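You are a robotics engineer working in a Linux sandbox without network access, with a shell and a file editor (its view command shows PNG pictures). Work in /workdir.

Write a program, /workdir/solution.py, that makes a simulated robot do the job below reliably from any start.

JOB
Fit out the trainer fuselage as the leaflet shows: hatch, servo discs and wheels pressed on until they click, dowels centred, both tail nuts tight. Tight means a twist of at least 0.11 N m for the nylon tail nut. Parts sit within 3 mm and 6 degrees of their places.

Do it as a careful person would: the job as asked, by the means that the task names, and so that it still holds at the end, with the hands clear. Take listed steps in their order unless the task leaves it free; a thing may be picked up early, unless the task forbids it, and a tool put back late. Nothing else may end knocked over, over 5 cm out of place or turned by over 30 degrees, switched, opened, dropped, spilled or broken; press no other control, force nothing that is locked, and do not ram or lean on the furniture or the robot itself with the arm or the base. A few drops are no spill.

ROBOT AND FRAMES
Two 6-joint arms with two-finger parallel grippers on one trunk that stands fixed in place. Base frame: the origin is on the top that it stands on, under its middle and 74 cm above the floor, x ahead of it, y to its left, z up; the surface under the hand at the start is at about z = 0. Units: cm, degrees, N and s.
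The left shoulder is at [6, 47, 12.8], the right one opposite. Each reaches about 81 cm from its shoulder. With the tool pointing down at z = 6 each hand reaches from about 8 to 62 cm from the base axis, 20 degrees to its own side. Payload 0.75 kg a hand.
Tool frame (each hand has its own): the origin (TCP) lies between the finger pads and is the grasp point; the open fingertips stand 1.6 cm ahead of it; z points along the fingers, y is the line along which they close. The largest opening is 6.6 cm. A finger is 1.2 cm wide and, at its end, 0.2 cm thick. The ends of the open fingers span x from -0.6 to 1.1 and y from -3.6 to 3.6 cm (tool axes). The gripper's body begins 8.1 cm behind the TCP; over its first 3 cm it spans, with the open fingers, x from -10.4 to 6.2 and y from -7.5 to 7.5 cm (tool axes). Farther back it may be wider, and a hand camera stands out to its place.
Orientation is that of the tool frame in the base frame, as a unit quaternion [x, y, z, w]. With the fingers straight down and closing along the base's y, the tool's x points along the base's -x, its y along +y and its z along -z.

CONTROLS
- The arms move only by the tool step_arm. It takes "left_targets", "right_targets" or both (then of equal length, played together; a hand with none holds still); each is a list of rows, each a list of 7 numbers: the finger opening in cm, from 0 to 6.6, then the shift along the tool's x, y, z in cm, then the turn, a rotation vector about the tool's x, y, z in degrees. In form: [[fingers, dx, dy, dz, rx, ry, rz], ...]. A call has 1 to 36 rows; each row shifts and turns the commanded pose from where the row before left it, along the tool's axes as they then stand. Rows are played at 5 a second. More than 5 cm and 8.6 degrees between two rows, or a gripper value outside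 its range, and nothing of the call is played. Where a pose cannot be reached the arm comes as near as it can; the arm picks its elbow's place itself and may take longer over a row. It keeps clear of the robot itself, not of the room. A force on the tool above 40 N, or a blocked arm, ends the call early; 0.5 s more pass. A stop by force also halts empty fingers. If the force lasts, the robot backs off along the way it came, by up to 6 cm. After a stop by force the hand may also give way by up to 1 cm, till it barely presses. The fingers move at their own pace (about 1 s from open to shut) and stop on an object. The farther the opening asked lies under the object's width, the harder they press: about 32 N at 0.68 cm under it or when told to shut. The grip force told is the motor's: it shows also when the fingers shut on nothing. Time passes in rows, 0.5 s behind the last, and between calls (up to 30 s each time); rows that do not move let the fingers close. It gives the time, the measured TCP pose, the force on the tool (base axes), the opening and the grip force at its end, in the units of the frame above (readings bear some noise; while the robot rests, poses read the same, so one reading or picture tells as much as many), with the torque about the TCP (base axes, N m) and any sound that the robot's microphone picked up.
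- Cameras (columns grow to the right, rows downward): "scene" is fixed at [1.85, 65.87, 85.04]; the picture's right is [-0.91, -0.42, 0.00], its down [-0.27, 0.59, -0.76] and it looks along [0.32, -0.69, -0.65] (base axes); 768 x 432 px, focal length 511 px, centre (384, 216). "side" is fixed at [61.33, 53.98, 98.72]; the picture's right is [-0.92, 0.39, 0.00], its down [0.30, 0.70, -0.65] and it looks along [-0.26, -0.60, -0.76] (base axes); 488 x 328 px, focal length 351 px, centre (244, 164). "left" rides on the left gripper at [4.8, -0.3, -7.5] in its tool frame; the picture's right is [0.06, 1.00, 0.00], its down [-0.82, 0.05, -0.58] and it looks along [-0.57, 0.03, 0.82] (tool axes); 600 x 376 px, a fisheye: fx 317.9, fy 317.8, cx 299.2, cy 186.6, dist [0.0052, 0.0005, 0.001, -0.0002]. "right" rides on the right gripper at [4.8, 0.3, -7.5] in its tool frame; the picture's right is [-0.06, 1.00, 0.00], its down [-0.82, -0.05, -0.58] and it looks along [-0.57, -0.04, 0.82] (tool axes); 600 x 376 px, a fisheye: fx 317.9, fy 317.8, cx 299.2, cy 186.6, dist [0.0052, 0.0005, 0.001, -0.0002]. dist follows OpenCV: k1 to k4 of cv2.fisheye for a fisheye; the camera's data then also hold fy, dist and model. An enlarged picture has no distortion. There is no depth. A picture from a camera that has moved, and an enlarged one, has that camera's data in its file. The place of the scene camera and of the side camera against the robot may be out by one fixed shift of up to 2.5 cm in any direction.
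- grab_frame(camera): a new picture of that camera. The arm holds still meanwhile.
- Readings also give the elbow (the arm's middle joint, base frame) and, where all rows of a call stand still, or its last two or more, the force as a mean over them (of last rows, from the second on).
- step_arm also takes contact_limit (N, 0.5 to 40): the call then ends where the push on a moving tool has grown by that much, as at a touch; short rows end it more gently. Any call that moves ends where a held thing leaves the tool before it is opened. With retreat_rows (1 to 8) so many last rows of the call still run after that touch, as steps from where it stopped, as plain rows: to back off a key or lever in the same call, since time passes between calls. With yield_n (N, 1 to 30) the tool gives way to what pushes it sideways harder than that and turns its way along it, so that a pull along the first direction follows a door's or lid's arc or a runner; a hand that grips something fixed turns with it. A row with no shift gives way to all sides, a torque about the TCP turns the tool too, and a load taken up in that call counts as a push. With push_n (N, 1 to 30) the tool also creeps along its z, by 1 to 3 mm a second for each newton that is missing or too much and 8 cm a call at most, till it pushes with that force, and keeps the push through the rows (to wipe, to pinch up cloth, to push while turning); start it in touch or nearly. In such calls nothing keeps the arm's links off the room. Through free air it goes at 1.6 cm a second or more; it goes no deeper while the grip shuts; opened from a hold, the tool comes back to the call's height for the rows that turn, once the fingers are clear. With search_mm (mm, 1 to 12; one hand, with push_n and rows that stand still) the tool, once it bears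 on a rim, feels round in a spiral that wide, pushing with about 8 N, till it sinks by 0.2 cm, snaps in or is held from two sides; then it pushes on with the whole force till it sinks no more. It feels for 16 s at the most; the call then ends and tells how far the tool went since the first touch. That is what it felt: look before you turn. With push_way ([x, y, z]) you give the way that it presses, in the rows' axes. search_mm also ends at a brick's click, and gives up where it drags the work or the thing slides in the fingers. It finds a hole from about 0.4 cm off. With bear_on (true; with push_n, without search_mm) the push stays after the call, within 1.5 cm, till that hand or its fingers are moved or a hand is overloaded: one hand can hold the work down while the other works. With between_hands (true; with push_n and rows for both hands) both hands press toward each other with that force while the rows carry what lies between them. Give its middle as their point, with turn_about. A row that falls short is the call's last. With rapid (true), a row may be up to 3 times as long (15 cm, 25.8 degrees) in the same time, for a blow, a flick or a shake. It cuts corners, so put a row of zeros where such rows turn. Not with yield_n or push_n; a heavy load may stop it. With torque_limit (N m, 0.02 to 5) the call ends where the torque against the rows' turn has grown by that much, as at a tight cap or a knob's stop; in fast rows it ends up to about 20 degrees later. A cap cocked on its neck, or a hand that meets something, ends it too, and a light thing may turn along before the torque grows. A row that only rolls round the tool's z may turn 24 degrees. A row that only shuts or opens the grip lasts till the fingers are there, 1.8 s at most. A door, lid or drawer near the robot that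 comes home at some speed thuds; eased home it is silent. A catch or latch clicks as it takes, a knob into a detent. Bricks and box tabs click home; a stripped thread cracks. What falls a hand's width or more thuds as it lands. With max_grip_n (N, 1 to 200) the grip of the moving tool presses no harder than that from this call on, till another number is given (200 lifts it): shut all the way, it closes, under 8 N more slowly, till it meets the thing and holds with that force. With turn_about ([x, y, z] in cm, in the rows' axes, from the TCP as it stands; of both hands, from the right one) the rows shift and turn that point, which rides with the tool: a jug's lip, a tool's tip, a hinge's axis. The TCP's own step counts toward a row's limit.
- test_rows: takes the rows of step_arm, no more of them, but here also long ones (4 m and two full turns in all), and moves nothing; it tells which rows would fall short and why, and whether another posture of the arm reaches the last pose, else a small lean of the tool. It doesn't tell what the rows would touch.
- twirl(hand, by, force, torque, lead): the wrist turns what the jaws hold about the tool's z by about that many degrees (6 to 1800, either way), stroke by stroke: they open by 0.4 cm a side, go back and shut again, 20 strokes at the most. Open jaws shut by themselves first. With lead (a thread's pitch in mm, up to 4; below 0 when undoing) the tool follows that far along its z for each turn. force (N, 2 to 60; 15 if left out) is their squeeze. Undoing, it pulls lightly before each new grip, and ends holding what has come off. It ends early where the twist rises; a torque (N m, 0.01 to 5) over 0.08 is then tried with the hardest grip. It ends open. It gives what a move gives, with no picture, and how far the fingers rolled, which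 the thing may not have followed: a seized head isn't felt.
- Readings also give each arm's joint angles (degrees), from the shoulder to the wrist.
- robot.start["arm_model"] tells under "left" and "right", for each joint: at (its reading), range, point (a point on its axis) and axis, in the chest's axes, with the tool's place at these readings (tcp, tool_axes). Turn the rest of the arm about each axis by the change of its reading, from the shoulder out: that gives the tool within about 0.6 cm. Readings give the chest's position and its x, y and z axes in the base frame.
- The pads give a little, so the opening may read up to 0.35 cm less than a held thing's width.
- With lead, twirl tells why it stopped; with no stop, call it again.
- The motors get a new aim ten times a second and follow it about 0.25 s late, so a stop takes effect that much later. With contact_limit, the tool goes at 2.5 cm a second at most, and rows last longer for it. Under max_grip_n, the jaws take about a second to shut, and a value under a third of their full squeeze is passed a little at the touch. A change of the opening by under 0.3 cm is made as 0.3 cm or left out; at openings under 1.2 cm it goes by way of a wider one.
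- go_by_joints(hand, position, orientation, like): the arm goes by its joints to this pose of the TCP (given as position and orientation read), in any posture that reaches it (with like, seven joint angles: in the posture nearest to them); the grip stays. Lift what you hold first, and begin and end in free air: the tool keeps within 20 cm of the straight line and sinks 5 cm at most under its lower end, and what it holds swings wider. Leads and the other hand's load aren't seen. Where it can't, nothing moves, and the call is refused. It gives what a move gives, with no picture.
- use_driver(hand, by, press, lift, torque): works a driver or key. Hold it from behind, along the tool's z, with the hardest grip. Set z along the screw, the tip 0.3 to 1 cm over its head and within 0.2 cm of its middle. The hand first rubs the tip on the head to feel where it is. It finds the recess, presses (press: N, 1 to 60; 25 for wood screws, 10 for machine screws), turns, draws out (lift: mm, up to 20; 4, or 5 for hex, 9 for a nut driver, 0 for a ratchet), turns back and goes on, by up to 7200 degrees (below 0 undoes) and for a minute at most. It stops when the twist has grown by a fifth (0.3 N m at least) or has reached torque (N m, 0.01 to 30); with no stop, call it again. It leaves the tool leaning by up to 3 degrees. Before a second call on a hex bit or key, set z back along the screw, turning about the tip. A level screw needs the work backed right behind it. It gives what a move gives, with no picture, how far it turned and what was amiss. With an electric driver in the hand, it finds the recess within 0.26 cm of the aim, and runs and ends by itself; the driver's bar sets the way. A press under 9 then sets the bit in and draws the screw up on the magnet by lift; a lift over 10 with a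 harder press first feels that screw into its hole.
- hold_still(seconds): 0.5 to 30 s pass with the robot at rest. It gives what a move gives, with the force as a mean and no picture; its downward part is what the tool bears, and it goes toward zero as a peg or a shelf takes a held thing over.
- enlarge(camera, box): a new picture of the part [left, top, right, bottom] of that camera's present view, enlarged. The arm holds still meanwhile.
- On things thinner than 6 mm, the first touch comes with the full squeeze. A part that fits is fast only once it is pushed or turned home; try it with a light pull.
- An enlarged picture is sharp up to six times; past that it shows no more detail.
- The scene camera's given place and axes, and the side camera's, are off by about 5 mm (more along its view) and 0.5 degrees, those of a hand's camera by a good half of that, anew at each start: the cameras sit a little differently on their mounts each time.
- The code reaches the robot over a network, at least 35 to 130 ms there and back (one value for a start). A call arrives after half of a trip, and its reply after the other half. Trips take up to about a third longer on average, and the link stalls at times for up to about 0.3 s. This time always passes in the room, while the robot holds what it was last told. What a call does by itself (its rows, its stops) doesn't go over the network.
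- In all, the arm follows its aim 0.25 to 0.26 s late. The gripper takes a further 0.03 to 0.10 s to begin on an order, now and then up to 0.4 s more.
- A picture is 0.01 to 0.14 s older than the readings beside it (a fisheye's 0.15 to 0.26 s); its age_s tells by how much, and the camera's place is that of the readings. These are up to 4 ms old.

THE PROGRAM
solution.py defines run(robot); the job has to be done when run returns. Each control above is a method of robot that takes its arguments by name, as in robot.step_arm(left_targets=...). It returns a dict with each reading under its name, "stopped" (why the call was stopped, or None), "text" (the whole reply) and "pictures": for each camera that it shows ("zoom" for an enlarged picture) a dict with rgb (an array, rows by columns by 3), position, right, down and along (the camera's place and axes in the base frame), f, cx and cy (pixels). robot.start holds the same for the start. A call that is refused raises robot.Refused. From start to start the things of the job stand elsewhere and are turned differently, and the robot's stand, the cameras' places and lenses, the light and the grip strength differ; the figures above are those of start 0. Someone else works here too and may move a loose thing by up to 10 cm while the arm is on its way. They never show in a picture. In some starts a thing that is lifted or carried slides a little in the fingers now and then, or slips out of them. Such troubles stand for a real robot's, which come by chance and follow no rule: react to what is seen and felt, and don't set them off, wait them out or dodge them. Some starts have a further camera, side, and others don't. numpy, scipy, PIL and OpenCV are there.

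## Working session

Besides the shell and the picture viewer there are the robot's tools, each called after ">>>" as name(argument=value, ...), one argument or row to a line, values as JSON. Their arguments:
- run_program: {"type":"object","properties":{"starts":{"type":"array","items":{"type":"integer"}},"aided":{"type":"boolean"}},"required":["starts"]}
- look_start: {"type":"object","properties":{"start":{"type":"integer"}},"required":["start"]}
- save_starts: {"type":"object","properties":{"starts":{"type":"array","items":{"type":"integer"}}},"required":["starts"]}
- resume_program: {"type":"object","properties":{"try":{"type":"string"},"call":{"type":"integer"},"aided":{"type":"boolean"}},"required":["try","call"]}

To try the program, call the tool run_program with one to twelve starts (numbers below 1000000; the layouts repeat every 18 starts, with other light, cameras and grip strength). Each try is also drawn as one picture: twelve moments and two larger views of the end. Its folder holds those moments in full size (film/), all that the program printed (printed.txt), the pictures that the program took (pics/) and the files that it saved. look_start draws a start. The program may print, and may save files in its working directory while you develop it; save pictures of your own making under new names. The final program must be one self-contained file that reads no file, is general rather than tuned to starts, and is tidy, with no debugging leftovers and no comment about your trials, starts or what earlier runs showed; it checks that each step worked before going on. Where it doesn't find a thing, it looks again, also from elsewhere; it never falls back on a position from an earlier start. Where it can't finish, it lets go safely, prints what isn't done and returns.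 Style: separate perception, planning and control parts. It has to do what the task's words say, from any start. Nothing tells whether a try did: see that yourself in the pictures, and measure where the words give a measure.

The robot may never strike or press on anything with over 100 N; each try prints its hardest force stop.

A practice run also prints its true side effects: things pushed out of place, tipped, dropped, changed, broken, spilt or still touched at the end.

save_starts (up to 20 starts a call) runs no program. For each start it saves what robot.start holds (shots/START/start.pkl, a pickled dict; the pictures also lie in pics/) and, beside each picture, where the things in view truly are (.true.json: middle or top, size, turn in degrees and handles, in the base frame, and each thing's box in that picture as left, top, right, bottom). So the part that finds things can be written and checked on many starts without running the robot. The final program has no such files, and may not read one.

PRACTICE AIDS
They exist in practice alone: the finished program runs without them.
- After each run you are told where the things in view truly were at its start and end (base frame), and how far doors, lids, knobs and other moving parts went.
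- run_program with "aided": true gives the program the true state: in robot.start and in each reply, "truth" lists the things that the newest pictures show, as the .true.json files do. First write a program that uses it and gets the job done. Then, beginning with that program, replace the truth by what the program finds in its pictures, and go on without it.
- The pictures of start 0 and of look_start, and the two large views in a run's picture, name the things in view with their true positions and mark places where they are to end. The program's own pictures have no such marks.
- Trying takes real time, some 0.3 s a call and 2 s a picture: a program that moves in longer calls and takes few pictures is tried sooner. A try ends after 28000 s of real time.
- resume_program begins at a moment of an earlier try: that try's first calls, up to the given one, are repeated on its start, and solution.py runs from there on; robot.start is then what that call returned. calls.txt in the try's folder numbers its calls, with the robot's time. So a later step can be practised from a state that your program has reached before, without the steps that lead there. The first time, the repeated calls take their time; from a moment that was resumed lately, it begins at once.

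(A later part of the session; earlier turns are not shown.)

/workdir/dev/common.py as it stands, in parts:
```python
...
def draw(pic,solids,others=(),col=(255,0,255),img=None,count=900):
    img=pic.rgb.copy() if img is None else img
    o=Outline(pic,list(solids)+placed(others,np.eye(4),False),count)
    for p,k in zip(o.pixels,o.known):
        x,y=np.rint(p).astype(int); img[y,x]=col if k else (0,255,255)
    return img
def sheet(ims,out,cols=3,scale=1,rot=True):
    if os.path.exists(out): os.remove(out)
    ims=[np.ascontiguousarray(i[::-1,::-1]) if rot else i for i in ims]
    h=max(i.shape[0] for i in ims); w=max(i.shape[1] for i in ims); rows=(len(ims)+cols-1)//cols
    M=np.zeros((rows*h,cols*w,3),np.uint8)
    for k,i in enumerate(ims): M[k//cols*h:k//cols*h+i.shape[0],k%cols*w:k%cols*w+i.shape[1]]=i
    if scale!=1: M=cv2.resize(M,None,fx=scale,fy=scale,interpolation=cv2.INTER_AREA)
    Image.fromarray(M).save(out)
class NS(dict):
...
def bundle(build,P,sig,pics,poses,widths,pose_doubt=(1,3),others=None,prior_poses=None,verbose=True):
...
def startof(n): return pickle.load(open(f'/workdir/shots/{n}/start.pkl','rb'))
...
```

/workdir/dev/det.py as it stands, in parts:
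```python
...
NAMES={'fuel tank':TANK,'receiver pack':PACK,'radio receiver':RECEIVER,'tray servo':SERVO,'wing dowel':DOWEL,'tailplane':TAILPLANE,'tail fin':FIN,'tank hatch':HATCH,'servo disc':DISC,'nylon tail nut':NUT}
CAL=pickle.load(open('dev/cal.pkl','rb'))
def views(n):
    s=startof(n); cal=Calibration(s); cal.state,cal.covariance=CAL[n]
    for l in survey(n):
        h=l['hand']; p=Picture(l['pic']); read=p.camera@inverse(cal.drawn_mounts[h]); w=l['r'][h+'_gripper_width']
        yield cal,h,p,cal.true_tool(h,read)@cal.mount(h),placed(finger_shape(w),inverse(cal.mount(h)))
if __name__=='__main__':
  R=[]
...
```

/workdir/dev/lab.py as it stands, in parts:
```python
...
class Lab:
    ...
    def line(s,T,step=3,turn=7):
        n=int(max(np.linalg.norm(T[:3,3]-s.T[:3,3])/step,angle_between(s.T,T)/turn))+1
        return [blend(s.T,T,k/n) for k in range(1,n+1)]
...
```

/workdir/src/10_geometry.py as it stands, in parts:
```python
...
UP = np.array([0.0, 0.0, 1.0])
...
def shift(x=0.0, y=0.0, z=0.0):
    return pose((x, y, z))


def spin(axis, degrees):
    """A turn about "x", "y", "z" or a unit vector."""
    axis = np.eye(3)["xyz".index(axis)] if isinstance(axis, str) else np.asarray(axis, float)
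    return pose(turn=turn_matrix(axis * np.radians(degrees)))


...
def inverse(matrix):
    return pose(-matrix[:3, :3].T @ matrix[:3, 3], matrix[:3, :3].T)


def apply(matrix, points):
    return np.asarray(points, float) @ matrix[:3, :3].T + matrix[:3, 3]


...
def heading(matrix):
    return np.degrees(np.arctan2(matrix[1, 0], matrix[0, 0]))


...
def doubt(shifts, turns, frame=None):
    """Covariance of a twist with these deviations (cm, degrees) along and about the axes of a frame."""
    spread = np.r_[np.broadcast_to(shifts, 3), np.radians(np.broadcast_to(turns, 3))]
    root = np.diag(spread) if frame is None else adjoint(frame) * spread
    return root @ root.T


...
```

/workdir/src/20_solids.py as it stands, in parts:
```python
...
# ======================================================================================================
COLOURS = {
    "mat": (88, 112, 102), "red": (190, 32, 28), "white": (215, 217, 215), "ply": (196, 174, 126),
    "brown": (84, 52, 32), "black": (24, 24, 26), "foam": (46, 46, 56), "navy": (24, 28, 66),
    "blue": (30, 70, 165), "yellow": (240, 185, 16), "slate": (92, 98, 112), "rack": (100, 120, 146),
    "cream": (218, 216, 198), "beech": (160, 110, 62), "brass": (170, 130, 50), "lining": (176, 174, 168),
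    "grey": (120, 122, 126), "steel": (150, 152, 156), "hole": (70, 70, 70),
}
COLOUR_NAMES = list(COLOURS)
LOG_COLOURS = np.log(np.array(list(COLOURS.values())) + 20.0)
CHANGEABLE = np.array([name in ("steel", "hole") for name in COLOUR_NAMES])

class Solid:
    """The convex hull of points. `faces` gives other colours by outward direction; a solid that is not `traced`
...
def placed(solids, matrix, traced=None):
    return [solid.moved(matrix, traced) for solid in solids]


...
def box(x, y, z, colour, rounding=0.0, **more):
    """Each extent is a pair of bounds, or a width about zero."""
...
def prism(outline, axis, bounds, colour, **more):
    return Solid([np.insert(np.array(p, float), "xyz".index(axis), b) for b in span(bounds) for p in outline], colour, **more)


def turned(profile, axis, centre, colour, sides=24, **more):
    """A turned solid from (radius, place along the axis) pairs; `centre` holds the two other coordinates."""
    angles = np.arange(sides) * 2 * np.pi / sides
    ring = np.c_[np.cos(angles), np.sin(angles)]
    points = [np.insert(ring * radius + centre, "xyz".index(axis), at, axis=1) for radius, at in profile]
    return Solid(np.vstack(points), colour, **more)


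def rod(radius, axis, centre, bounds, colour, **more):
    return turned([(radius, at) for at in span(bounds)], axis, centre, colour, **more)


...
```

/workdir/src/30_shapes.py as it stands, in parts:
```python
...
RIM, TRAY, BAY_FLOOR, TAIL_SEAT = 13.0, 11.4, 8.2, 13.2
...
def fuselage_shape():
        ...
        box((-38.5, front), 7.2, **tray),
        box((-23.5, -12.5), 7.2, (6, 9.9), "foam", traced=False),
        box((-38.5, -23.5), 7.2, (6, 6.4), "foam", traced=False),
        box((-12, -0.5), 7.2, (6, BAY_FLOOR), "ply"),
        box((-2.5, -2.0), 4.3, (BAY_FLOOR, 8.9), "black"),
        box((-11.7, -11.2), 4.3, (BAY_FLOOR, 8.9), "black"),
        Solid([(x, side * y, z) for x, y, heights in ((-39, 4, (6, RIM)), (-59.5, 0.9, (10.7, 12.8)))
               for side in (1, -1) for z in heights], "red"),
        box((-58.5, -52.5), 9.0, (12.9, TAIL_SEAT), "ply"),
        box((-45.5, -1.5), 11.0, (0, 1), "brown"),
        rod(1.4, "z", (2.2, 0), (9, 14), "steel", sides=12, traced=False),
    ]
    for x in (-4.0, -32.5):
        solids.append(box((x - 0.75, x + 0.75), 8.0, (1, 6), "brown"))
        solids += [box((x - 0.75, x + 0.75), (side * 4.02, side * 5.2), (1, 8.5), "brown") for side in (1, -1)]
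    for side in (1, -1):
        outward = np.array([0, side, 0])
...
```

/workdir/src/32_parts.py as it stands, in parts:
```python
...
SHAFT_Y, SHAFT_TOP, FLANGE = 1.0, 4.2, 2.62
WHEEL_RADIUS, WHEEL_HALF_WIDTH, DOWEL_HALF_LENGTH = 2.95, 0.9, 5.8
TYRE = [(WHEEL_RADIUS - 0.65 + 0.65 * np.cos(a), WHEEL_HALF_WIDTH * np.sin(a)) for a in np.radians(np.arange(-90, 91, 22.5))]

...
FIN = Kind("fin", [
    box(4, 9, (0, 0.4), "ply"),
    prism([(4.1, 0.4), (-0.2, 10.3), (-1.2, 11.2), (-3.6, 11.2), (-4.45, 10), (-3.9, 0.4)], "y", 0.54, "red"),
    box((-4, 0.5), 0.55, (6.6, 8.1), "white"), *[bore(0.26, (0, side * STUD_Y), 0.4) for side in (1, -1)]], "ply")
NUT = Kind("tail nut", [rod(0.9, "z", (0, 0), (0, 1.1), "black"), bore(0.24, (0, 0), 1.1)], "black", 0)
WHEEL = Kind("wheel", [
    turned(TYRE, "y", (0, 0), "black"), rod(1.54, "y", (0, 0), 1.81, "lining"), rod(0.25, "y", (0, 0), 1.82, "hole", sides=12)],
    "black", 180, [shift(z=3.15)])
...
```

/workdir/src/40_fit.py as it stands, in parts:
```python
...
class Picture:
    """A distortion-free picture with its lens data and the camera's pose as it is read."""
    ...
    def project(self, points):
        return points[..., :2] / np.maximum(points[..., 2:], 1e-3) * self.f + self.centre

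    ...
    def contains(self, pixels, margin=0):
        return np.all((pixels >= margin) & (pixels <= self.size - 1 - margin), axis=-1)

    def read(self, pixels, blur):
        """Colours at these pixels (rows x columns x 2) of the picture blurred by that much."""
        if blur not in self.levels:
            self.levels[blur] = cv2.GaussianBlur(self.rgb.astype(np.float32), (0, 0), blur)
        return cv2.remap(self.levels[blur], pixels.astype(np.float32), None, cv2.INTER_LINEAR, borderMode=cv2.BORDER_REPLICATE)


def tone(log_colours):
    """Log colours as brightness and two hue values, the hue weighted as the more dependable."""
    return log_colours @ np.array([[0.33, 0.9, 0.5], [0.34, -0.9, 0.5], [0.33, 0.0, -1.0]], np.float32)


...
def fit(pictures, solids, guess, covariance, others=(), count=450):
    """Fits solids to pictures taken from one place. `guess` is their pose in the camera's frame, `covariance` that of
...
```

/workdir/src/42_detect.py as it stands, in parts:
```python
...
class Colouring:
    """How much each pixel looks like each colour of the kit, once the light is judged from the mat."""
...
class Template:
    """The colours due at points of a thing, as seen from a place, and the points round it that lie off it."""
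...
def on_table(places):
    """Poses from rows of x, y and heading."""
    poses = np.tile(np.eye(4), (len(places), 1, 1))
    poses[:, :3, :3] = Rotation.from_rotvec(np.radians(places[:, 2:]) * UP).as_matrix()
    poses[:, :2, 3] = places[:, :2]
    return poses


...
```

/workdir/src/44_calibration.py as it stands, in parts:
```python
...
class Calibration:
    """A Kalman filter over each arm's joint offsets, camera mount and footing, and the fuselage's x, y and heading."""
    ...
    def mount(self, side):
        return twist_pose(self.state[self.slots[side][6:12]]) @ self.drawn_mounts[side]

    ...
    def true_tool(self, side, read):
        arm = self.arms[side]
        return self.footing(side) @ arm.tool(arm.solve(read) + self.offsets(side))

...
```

```bash
cd /workdir && cat > /tmp/t.py <<'EOF'
exec(open('/workdir/dev/det.py').read().split("if __name__")[0])
R=pickle.load(open('/tmp/det_0.pkl','rb'))+pickle.load(open('/tmp/det_8.pkl','rb'))
KN={k.name:k for k in list(NAMES.values())+[WHEEL]}
S={}; crops={}
for n in sorted(CAL):
    for k,(cal,h,p,cam,fing) in enumerate(views(n)):
        fus=placed(FUSELAGE.solids,inverse(cam)@cal.fuselage)
        c=Colouring(p,cam,fing)
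        items=[]
        for r in sorted([r for r in R if r[0]==n and r[1]==k and (r[3] or r[2]=='wheel') and r[5]>.68],key=lambda r:-r[5]):
            if all(np.linalg.norm(r[9][:3,3]-W[:3,3])>2 for _,W in items): items.append((KN[r[2]],r[9]))
        for kind,W in items+[(FUSELAGE,cal.fuselage)]:
            T=Template(kind,apply(inverse(W),cam[:3,3]),400); px=p.project(apply(inverse(cam)@W,T.points)); ok=p.contains(px,2); ij=np.rint(px).clip(0,599).astype(int); ok&=c.clear[ij[:,1],ij[:,0]]>0
            for col in np.unique(T.colours):
                m=ok&T.inside&(T.colours==col); S.setdefault((kind.name,COLOUR_NAMES[col]),[]).extend(c.tones[ij[m,1],ij[m,0]])
            m=ok&~T.inside; S.setdefault((kind.name,'mat'),[]).extend(c.tones[ij[m,1],ij[m,0]])
for key in sorted(S,key=lambda k:k[::-1]):
    a=np.array(S[key]); 
    if len(a)<20: continue
    q=np.percentile(a,[16,50,84],axis=0); Tm=np.array([[0.33, 0.9, 0.5], [0.34, -0.9, 0.5], [0.33, 0.0, -1.0]])
    print(f'{key[1]:7s}{key[0]:13s}',len(a),'pal',tone(LOG_COLOURS[COLOUR_NAMES.index(key[1])]),'med',q[1],'sd',(q[2]-q[0])/2,'rgb',(np.exp(q[1]@np.linalg.inv(Tm))-20).round(0))
EOF
python3 /tmp/t.py
```

```text
beech  dowel         13395 pal [4.82 0.29 0.62] med [4.79 0.15 0.37] sd [0.13 0.05 0.11] rgb [128. 105.  74.]
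black  fuselage      1168 pal [ 3.8  -0.   -0.04] med [ 4.32 -0.02  0.02] sd [0.46 0.04 0.11] rgb [55. 56. 54.]
black  tail nut      7220 pal [ 3.8  -0.   -0.04] med [ 4.17 -0.07 -0.05] sd [0.15 0.04 0.01] rgb [41. 47. 47.]
black  tank          963 pal [ 3.8  -0.   -0.04] med [ 4.24 -0.05  0.02] sd [0.3  0.02 0.05] rgb [48. 52. 48.]
black  wheel         4245 pal [ 3.8  -0.   -0.04] med [ 4.07 -0.07 -0.04] sd [0.42 0.05 0.03] rgb [36. 40. 40.]
blue   servo         15997 pal [ 4.54 -0.53 -1.01] med [ 4.66 -0.35 -0.68] sd [0.27 0.09 0.17] rgb [ 50.  83. 146.]
brass  servo         2083 pal [4.84 0.21 0.88] med [4.65 0.01 0.13] sd [0.29 0.1  0.35] rgb [89. 88. 76.]
brass  tank          576 pal [4.84 0.21 0.88] med [4.79 0.   0.24] sd [0.26 0.03 0.11] rgb [110. 110.  82.]
brown  fuselage      5032 pal [4.29 0.33 0.51] med [4.4  0.17 0.32] sd [0.25 0.06 0.1 ] rgb [80. 63. 46.]
cream  tank          7320 pal [5.44 0.01 0.08] med [ 5.46 -0.05  0.05] sd [0.17 0.01 0.01] rgb [213. 225. 206.]
foam   fuselage      1433 pal [ 4.24  0.   -0.14] med [ 4.38 -0.06 -0.02] sd [0.58 0.04 0.1 ] rgb [57. 61. 60.]
lining fuselage      2154 pal [5.26 0.01 0.04] med [ 5.25 -0.02  0.06] sd [0.23 0.02 0.04] rgb [172. 176. 163.]
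lining wheel         501 pal [5.26 0.01 0.04] med [ 4.51 -0.09 -0.02] sd [0.37 0.06 0.05] rgb [66. 75. 71.]
mat    battery pack  4550 pal [ 4.79 -0.18 -0.02] med [ 4.64 -0.15  0.02] sd [0.24 0.06 0.13] rgb [76. 93. 82.]
mat    dowel         17753 pal [ 4.79 -0.18 -0.02] med [ 4.71 -0.13 -0.03] sd [0.18 0.07 0.13] rgb [82. 99. 94.]
mat    fin           3362 pal [ 4.79 -0.18 -0.02] med [ 4.66 -0.14  0.01] sd [0.14 0.09 0.08] rgb [78. 94. 85.]
mat    fuselage      2609 pal [ 4.79 -0.18 -0.02] med [ 4.64 -0.13  0.02] sd [0.31 0.08 0.1 ] rgb [77. 92. 82.]
mat    hatch         3696 pal [ 4.79 -0.18 -0.02] med [ 4.64 -0.09  0.03] sd [0.3  0.23 0.13] rgb [80. 90. 82.]
mat    receiver      1403 pal [ 4.79 -0.18 -0.02] med [ 4.71 -0.18 -0.03] sd [0.16 0.01 0.01] rgb [ 79. 101.  93.]
mat    servo         12032 pal [ 4.79 -0.18 -0.02] med [ 4.66 -0.18 -0.04] sd [0.2  0.02 0.08] rgb [74. 95. 88.]
mat    servo disc    30222 pal [ 4.79 -0.18 -0.02] med [ 4.76 -0.17 -0.02] sd [0.16 0.03 0.01] rgb [ 85. 107.  97.]
mat    tail nut      8955 pal [ 4.79 -0.18 -0.02] med [ 4.69 -0.17 -0.02] sd [0.13 0.01 0.01] rgb [78. 99. 90.]
mat    tailplane     2328 pal [ 4.79 -0.18 -0.02] med [ 4.61 -0.16 -0.01] sd [0.21 0.04 0.01] rgb [71. 89. 81.]
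mat    tank          4140 pal [ 4.79 -0.18 -0.02] med [ 4.66 -0.16 -0.01] sd [0.29 0.04 0.03] rgb [77. 96. 87.]
mat    wheel         3623 pal [ 4.79 -0.18 -0.02] med [ 4.75 -0.14 -0.03] sd [0.33 0.06 0.08] rgb [ 86. 104.  99.]
navy   fuselage      672 pal [ 4.03 -0.08 -0.63] med [ 4.97 -0.03 -0.  ] sd [0.19 0.06 0.06] rgb [121. 126. 123.]
ply    fin           4187 pal [5.21 0.1  0.34] med [5.08 0.07 0.27] sd [0.15 0.02 0.03] rgb [163. 149. 115.]
ply    fuselage      6577 pal [5.21 0.1  0.34] med [5.22 0.04 0.25] sd [0.37 0.01 0.03] rgb [186. 177. 136.]
red    fin           4597 pal [4.39 1.26 0.78] med [4.44 0.74 0.57] sd [0.15 0.21 0.11] rgb [136.  48.  38.]
red    fuselage      3661 pal [4.39 1.26 0.78] med [4.57 0.85 0.56] sd [0.18 0.26 0.15] rgb [167.  53.  47.]
red    hatch         9101 pal [4.39 1.26 0.78] med [4.61 0.82 0.5 ] sd [0.16 0.2  0.14] rgb [168.  56.  52.]
red    tailplane     2412 pal [4.39 1.26 0.78] med [4.55 0.88 0.56] sd [0.11 0.14 0.09] rgb [167.  51.  46.]
red    tank          1271 pal [4.39 1.26 0.78] med [4.78 0.67 0.42] sd [0.23 0.28 0.15] rgb [179.  74.  70.]
slate  receiver      1286 pal [ 4.79 -0.05 -0.14] med [ 4.49 -0.12 -0.07] sd [0.39 0.03 0.02] rgb [61. 73. 73.]
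white  fin           1311 pal [ 5.46 -0.01  0.  ] med [ 5.29 -0.01  0.02] sd [0.13 0.08 0.05] rgb [179. 181. 175.]
white  fuselage      2034 pal [ 5.46 -0.01  0.  ] med [ 5.23 -0.04  0.01] sd [0.15 0.04 0.04] rgb [163. 173. 166.]
white  hatch         2442 pal [ 5.46 -0.01  0.  ] med [ 5.48 -0.05 -0.01] sd [0.26 0.09 0.06] rgb [214. 227. 222.]
white  receiver      1231 pal [ 5.46 -0.01  0.  ] med [ 5.41 -0.08 -0.06] sd [0.09 0.01 0.01] rgb [189. 208. 213.]
white  servo disc    27390 pal [ 5.46 -0.01  0.  ] med [ 5.52 -0.06 -0.01] sd [0.11 0.01 0.  ] rgb [220. 236. 231.]
white  tailplane     5505 pal [ 5.46 -0.01  0.  ] med [ 5.41 -0.05  0.  ] sd [0.11 0.01 0.01] rgb [196. 210. 203.]
yellow battery pack  6845 pal [4.83 0.21 1.86] med [4.92 0.15 1.04] sd [0.33 0.03 0.25] rgb [189. 157.  48.]
```

```bash
cd /workdir && python3 - <<'EOF'
s=open('src/20_solids.py').read()
a=s.index('COLOURS = {'); b=s.index('COLOUR_NAMES')
s=s[:a]+'''COLOURS = {
    "mat": (90, 108, 100), "red": (170, 48, 44), "white": (215, 217, 217), "ply": (185, 165, 126),
    "brown": (82, 58, 42), "black": (36, 37, 38), "foam": (46, 46, 54), "navy": (24, 28, 66),
    "blue": (48, 76, 146), "yellow": (200, 158, 40), "slate": (66, 71, 76), "rack": (94, 106, 122),
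    "cream": (218, 217, 202), "beech": (134, 102, 70), "brass": (150, 120, 60), "lining": (176, 174, 168),
    "steel": (150, 152, 156), "hole": (70, 70, 70),
}
'''+s[b:]
s=s.replace('("steel", "hole")','("steel", "brass", "hole")')
open('src/20_solids.py','w').write(s)
EOF
cat > /tmp/t.py <<'EOF'
exec(open('/workdir/dev/common.py').read())
LL=[l for l in pickle.load(open('runs/007_start0/log.pkl','rb')) if l['kind']=='pic' and l['box']]
from collections import Counter; print(Counter(l['tag'] for l in LL), LL[0].keys())
g=lambda i:(255*(i/255.)**.7).astype(np.uint8)
sheet([g(l['pic']['rgb']) for t in ('wheels','fin','dowel') for l in [l for l in LL if l['tag']==t][:4]],'v/a.png',4,.75)
EOF
python3 /tmp/t.py
```

```text
Counter({'tailplane': 4, 'servo': 3, 'disc': 3, 'nut': 3, 'pack': 3, 'receiver': 3, 'dowel': 3, 'tank': 3, 'hatch': 3, 'wheels': 3, 'fin': 3}) dict_keys(['kind', 'hand', 'box', 'tag', 'pic', 'r', 'r2'])
```

View /workdir/v/a.png

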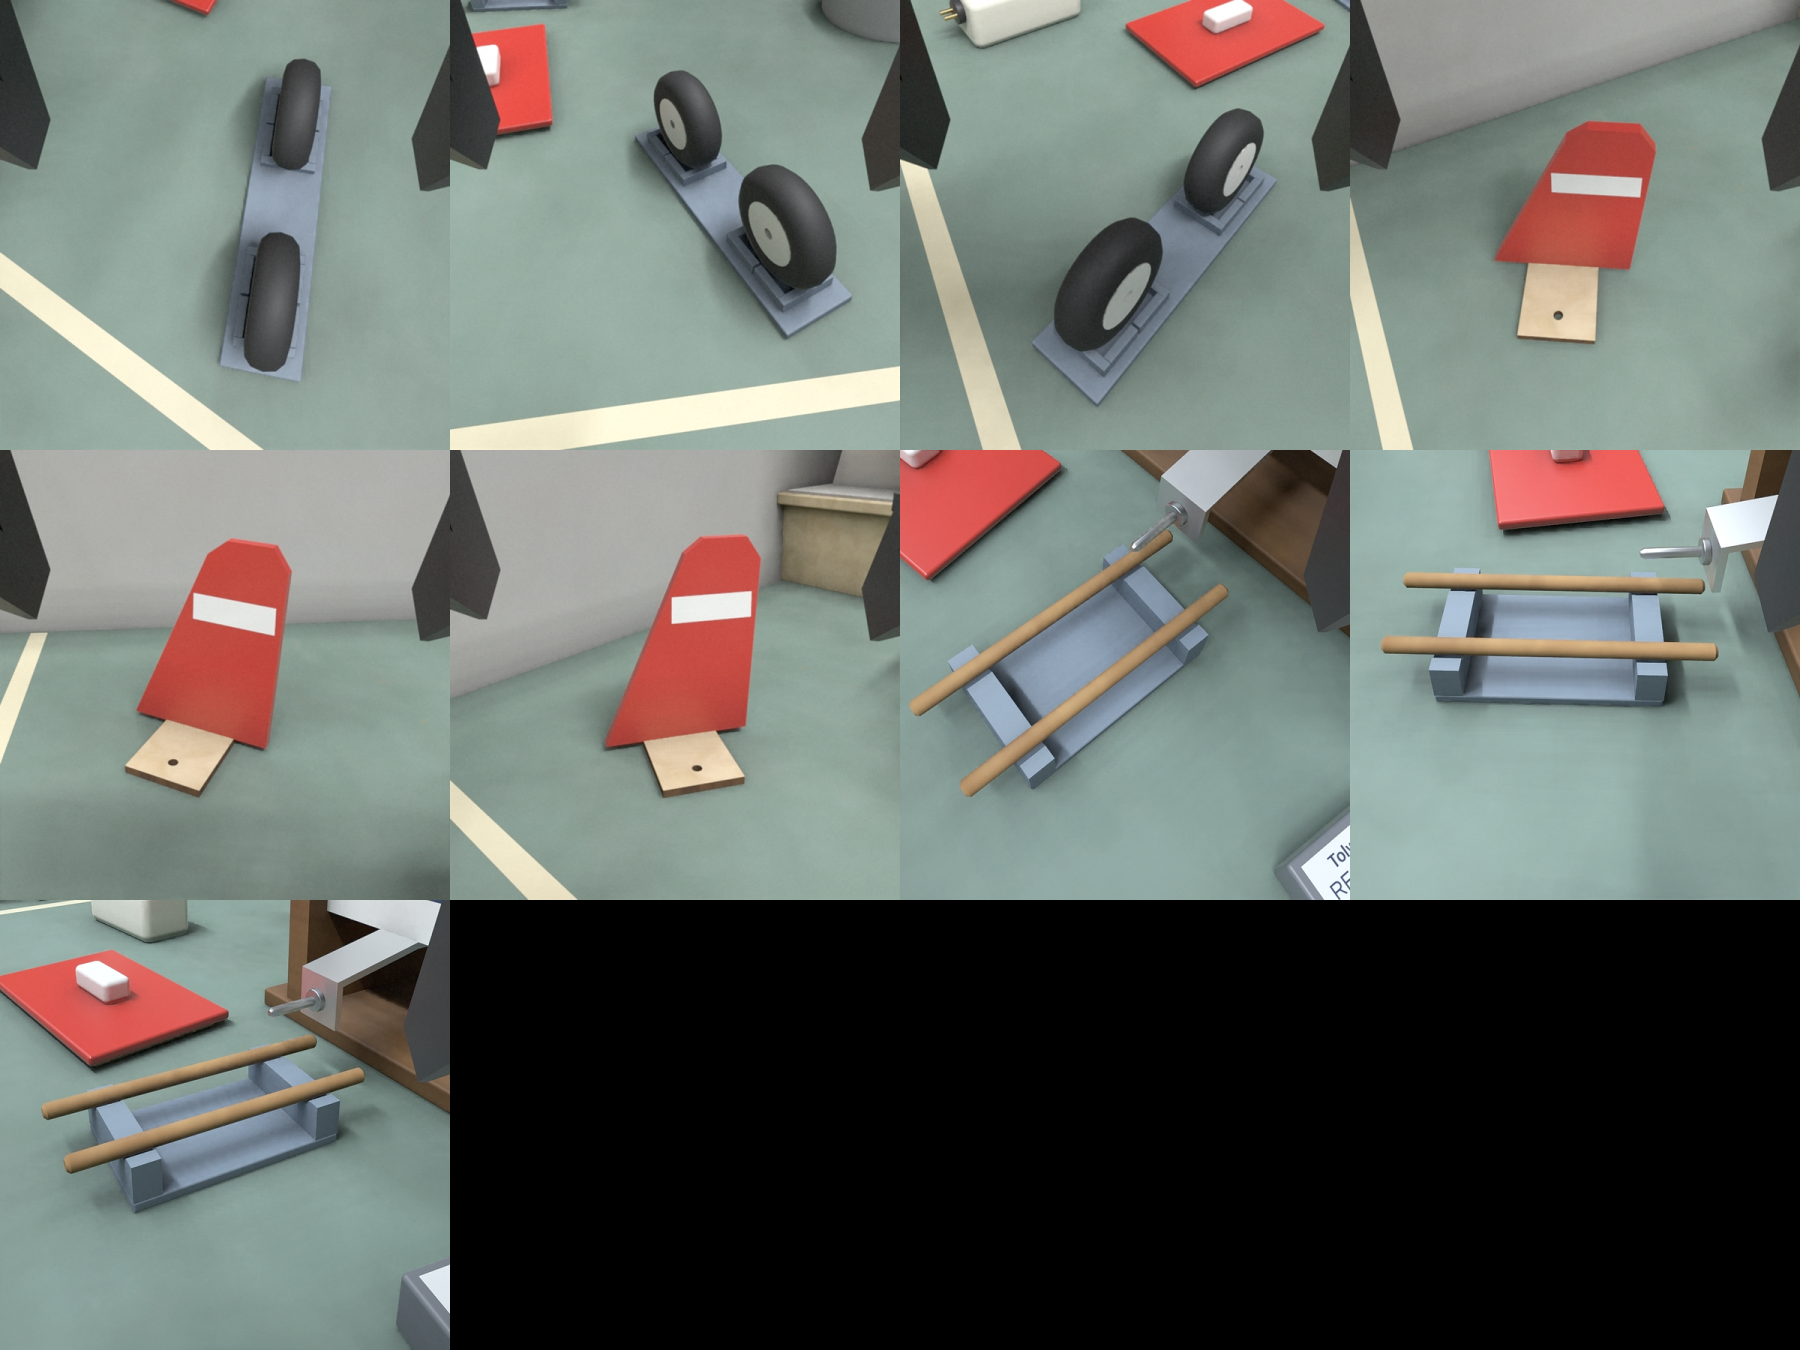

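```bash
cd /workdir && cat > /tmp/t.py <<'EOF'
exec(open('/workdir/dev/common.py').read())
s=startof(0); cal=Calibration(s)
cal.state[:12]=[-.18,-.1,-.2,.05,-2.12,.55,-.02,0,.4,*np.radians([.02,.18,0])]; cal.state[18:30]=[.97,.13,-.3,-3.09,-1.0,2.13,-.14,-.39,.15,*np.radians([.06,.27,.04])]
cal.state[36:]=44.55,2.27,90
LL=[l for l in pickle.load(open('runs/007_start0/log.pkl','rb')) if l['kind']=='pic' and l['box']]
def cam(l): p=Picture(l['pic']); h=l['hand']; return p,cal.true_tool(h,p.camera@inverse(cal.drawn_mounts[h]))@cal.mount(h)
def fin(p):
    o=[(p.x0,p.t),(p.x1,p.z1),(p.x2,11.2),(p.x3,11.2),(p.x4,p.z4),(p.x5,p.t)]
    return [box(2*p.b,9,(0,p.t),'ply'),prism(o,'y',2*p.w,'red'),box((p.s0,p.s1),2*p.w+.008,(p.sz0,p.sz1),'white')]+[rod(p.hr,'z',(0,s*3.3),(0.1,p.t+.004),'hole',sides=16) for s in(1,-1)]
def wheel(p,T=np.eye(4)):
    prof=[(p.R-p.a+p.a*np.cos(t),p.w*np.sin(t)) for t in np.radians(np.arange(-90,91,22.5))]
    return [Solid(apply(T,s.points),s.colour) for s in [turned(prof,'y',(0,0),'black',sides=24),rod(p.hr,'y',(0,0),2*p.w+.01,'lining'),rod(p.r,'y',(0,0),2*p.w+.02,'hole',sides=12)]]
def wheels(p):
    return wheel(p,shift(p.d,0,p.z))+wheel(p,shift(-p.d,0,p.z))+[box(2*p.bl,2*p.bw,(0,p.bz),'rack')]+[box((s*p.d-p.fl,s*p.d+p.fl),2*p.fw,(0,p.fz),'rack') for s in (1,-1)]
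def dowels(p):
    S=[turned([(.22,-5.8),(.3,-5.68),(.3,5.68),(.22,5.8)],'y',(s*p.d,p.z),'beech',sides=12) for s in(1,-1)]+[box(2*p.bw,2*p.bl,(0,p.bz),'rack')]
    for s in(1,-1):
        for a,b in((-p.bw,-p.d-.35),(-p.d+.35,p.d-.35),(p.d+.35,p.bw)): S.append(box((a,b),(s*p.y0,s*p.bl),(0,p.z1),'rack'))
    return S
M={'fin':(fin,dict(x0=4.1,x1=-.2,z1=10.3,x2=-1.2,x3=-3.6,x4=-4.4,z4=10,x5=-3.9,t=.4,b=2,w=.27,s0=-4,s1=.5,sz0=6.6,sz1=8.1,hr=.26),(61.1,17.4,0,58)),
'dowel':(dowels,dict(d=1.6,z=1.9,bw=2.5,bl=4.,bz=.3,y0=3.,z1=1.9),(29.75,-7.8,0,85)),
'wheels':(wheels,dict(R=2.9,a=.8,w=.9,hr=1.5,r=.25,d=4.5,z=3.2,bl=7.5,bw=1.9,bz=.3,fl=2.3,fw=1.5,fz=.9),(16.5,19.5,0,100))}
ims=[]
for name,(build,P,(x,y,z,a)) in M.items():
    V=[cam(l) for l in LL if l['tag']==name]; W=shift(x,y,z)@spin('z',a); pics=[v[0] for v in V]
    for it in range(2):
        Ws=[]
        for p,C in V:
            g=inverse(C)@W; r=fit([p],build(NS(P)),g,doubt([1.2,1.2,.05],[.2,.2,8],g) if it==0 else doubt([.3,.3,.05],[.2,.2,1],g)); Ws.append(C@r.pose); print(name,round(r.quality,2),Ws[-1][:3,3],heading(Ws[-1]).round(1))
        W=on_table(np.median([[*w[:2,3],heading(w)] for w in Ws],0)[None])[0]
    pri=[(inverse(C)@W,doubt([.15,.15,.04],[.15,.15,.5],inverse(C)@W)) for p,C in V]
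    P,poses=bundle(build,P,{'*':.15},pics,[a for a,b in pri],[6,5,4,3,2,1.5,1,1],prior_poses=pri)
    ims+=[draw(p,placed(build(P),T),count=400) for p,T in zip(pics,poses)]
sheet(ims,'v/a.png',3,.9)
EOF
python3 /tmp/t.py
```

```text
fin 0.72 [62.01 17.25  0.06] 58.7
fin 0.57 [62.63 17.08  0.01] 58.0
fin 0.6 [62.04 17.29  0.2 ] 58.7
fin 0.72 [62.01 17.25  0.06] 58.7
fin 0.53 [62.6  17.1   0.04] 58.5
fin 0.59 [62.03 17.29  0.2 ] 59.1
quality [0.9  0.89 0.91]
x0=4.112, x1=-0.204(±0.02), z1=10.361(±0.03), x2=-1.244(±0.03), x3=-3.668(±0.02), x4=-4.503, z4=9.954(±0.03), x5=-3.894, t=0.086, b=2.050, w=0.272, s0=-4.003, s1=0.527, sz0=6.628, sz1=8.093, hr=0.262
dowel 0.7 [30.3  -7.89  0.06] 85.3
dowel 0.67 [30.36 -7.9   0.12] 85.3
dowel 0.63 [30.38 -7.82  0.09] 85.3
dowel 0.7 [30.3  -7.89  0.05] 85.3
dowel 0.67 [30.36 -7.9   0.11] 85.3
dowel 0.63 [30.38 -7.83  0.09] 85.3
quality [0.72 0.71 0.69]
d=1.629, z=1.637, bw=2.555, bl=4.091, bz=0.016, y0=3.058, z1=1.459
wheels 0.33 [17.48 18.87 -0.02] 112.3
wheels 0.27 [17.43 18.65 -0.1 ] 110.9
wheels 0.3 [17.72 18.29 -0.06] 112.6
wheels 0.33 [17.49 18.87 -0.03] 112.3
wheels 0.27 [17.43 18.64 -0.1 ] 110.9
wheels 0.31 [17.7  18.29 -0.07] 113.2
quality [0.72 0.77 0.81]
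R=2.727, a=0.599, w=0.856, hr=1.473, r=0.254(±0.02), d=4.256, z=2.810, bl=7.108, bw=1.806, bz=-0.002, fl=1.975, fw=1.377, fz=0.567
```

View /workdir/v/a.png

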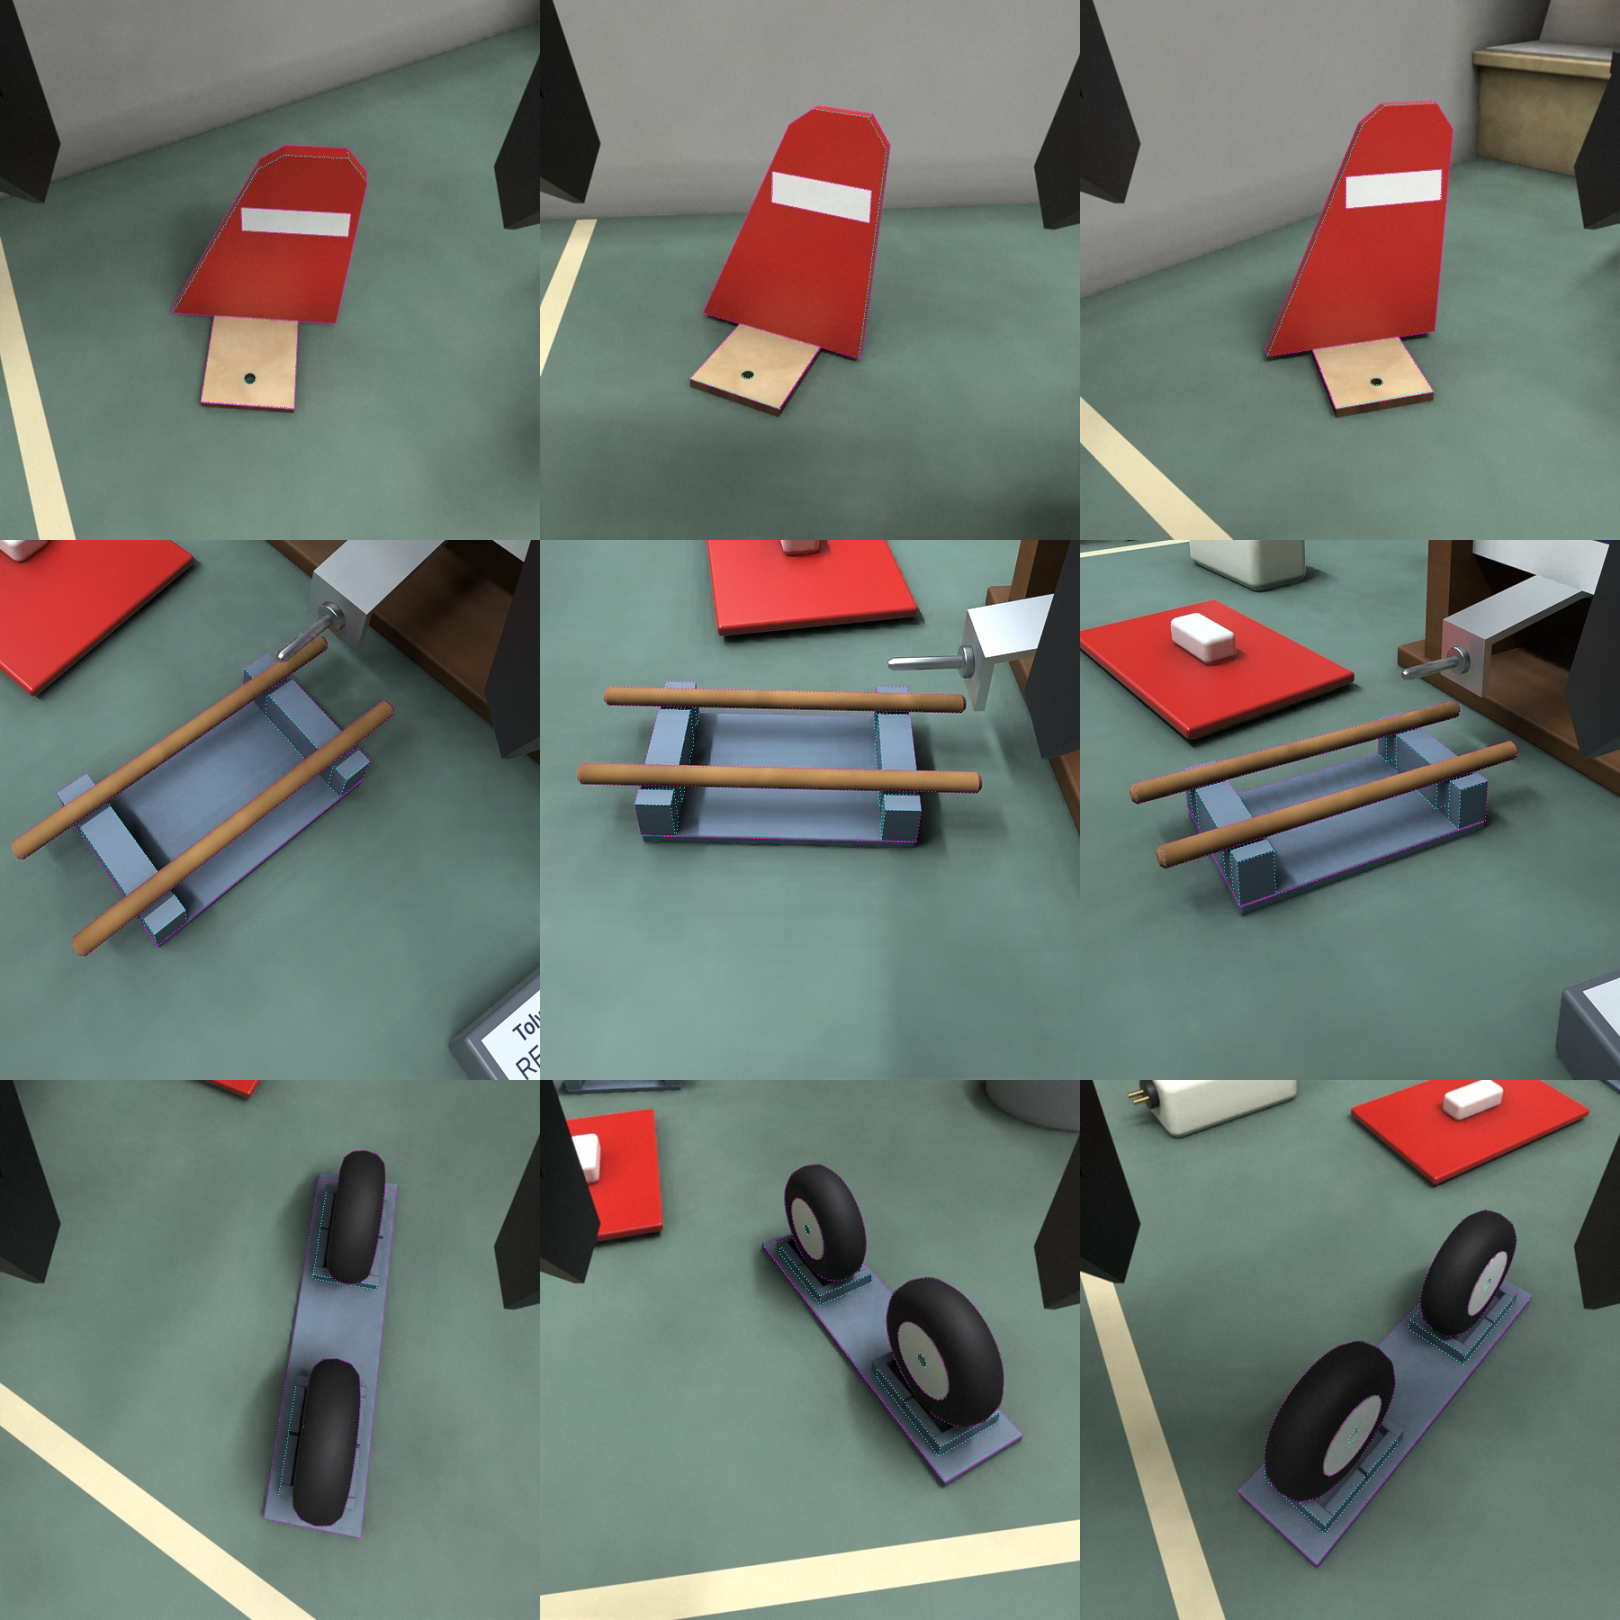

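```bash
cd /workdir && python3 - <<'EOF'
s=open('src/32_parts.py').read()
s=s.replace('''    box(4, 9, (0, 0.4), "ply"),
    prism([(4.1, 0.4), (-0.2, 10.3), (-1.2, 11.2), (-3.6, 11.2), (-4.45, 10), (-3.9, 0.4)], "y", 0.54, "red"),
    box((-4, 0.5), 0.55, (6.6, 8.1), "white"),''','''    box(4, 9, (0, 0.4), "brown", faces=[(UP, "ply")]),
    prism([(4.0, 0.4), (-0.2, 10.4), (-1.2, 11.2), (-3.6, 11.2), (-4.4, 10), (-3.8, 0.4)], "y", 0.52, "red"),
    box((-3.9, 0.5), 0.53, (6.78, 8.2), "white"),''').replace('''for side in (1, -1)]], "ply")''','''for side in (1, -1)]], "red")''')
s=s.replace("2.95, 0.9, 5.8","2.75, 0.87, 5.8").replace("0.65 + 0.65 *","0.6 + 0.6 *").replace('rod(1.54, "y", (0, 0), 1.81, "lining"), rod(0.25, "y", (0, 0), 1.82','rod(1.48, "y", (0, 0), 1.75, "lining"), rod(0.25, "y", (0, 0), 1.76').replace("z=3.15","z=3.05")
open('src/32_parts.py','w').write(s)
s=open('src/30_shapes.py').read()
s=s.replace('''(12.9, TAIL_SEAT), "ply"),''','''(12.9, TAIL_SEAT), "brown", faces=[(UP, "ply")]),''')
open('src/30_shapes.py','w').write(s)
EOF
cat > /tmp/t.py <<'EOF'
exec(open('/workdir/dev/det.py').read().split("if __name__")[0])
def ortho(items,z,x0,x1,y0,y1,res):
    X,Y=np.meshgrid(np.arange(x1,x0,-1/res),np.arange(y0,y1,1/res)); P=np.stack([X,Y,0*X+z],-1); out=np.zeros(X.shape+(3,)); best=np.full(X.shape,-1.)
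    for p,T,clear in items:
        Q=apply(T,P); px=p.project(Q); ok=p.contains(px)&(Q[...,2]>1); px=px.astype(np.float32)
        ok&=cv2.remap(clear,px,None,cv2.INTER_NEAREST)>0
        e=inverse(T)[:3,3]; w=np.where(ok,1/(1+np.hypot(X-e[0],Y-e[1])),-1); im=cv2.remap(p.rgb,px,None,cv2.INTER_LINEAR); out[w>best]=im[w>best]; best=np.maximum(best,w)
    im=(255*(out/255)**.7).astype(np.uint8); ov=im.copy()
    for a in range(x0,x1+1):
        if a%5==0: u=int((x1-a)*res); cv2.line(ov,(u,0),(u,9999),(0,255,255),1); cv2.putText(im,str(a),(u,12),0,.4,(255,255,0))
    for a in range(y0,y1+1):
        if a%5==0: u=int((a-y0)*res); cv2.line(ov,(0,u),(9999,u),(0,255,255),1); cv2.putText(im,str(a),(0,u),0,.4,(255,255,0))
    return cv2.addWeighted(im,.8,ov,.2,0)
ims=[]
for n in (0,13,10,1):
    it=[(p,inverse(cam)@cal.fuselage,Colouring(p,cam,fing).clear) for cal,h,p,cam,fing in views(n)]
    ims.append(ortho(it,0,-85,40,-40,40,7.5))
sheet(ims,'v/a.png',2,rot=False)
EOF
python3 /tmp/t.py
```

```text
(no output)
```

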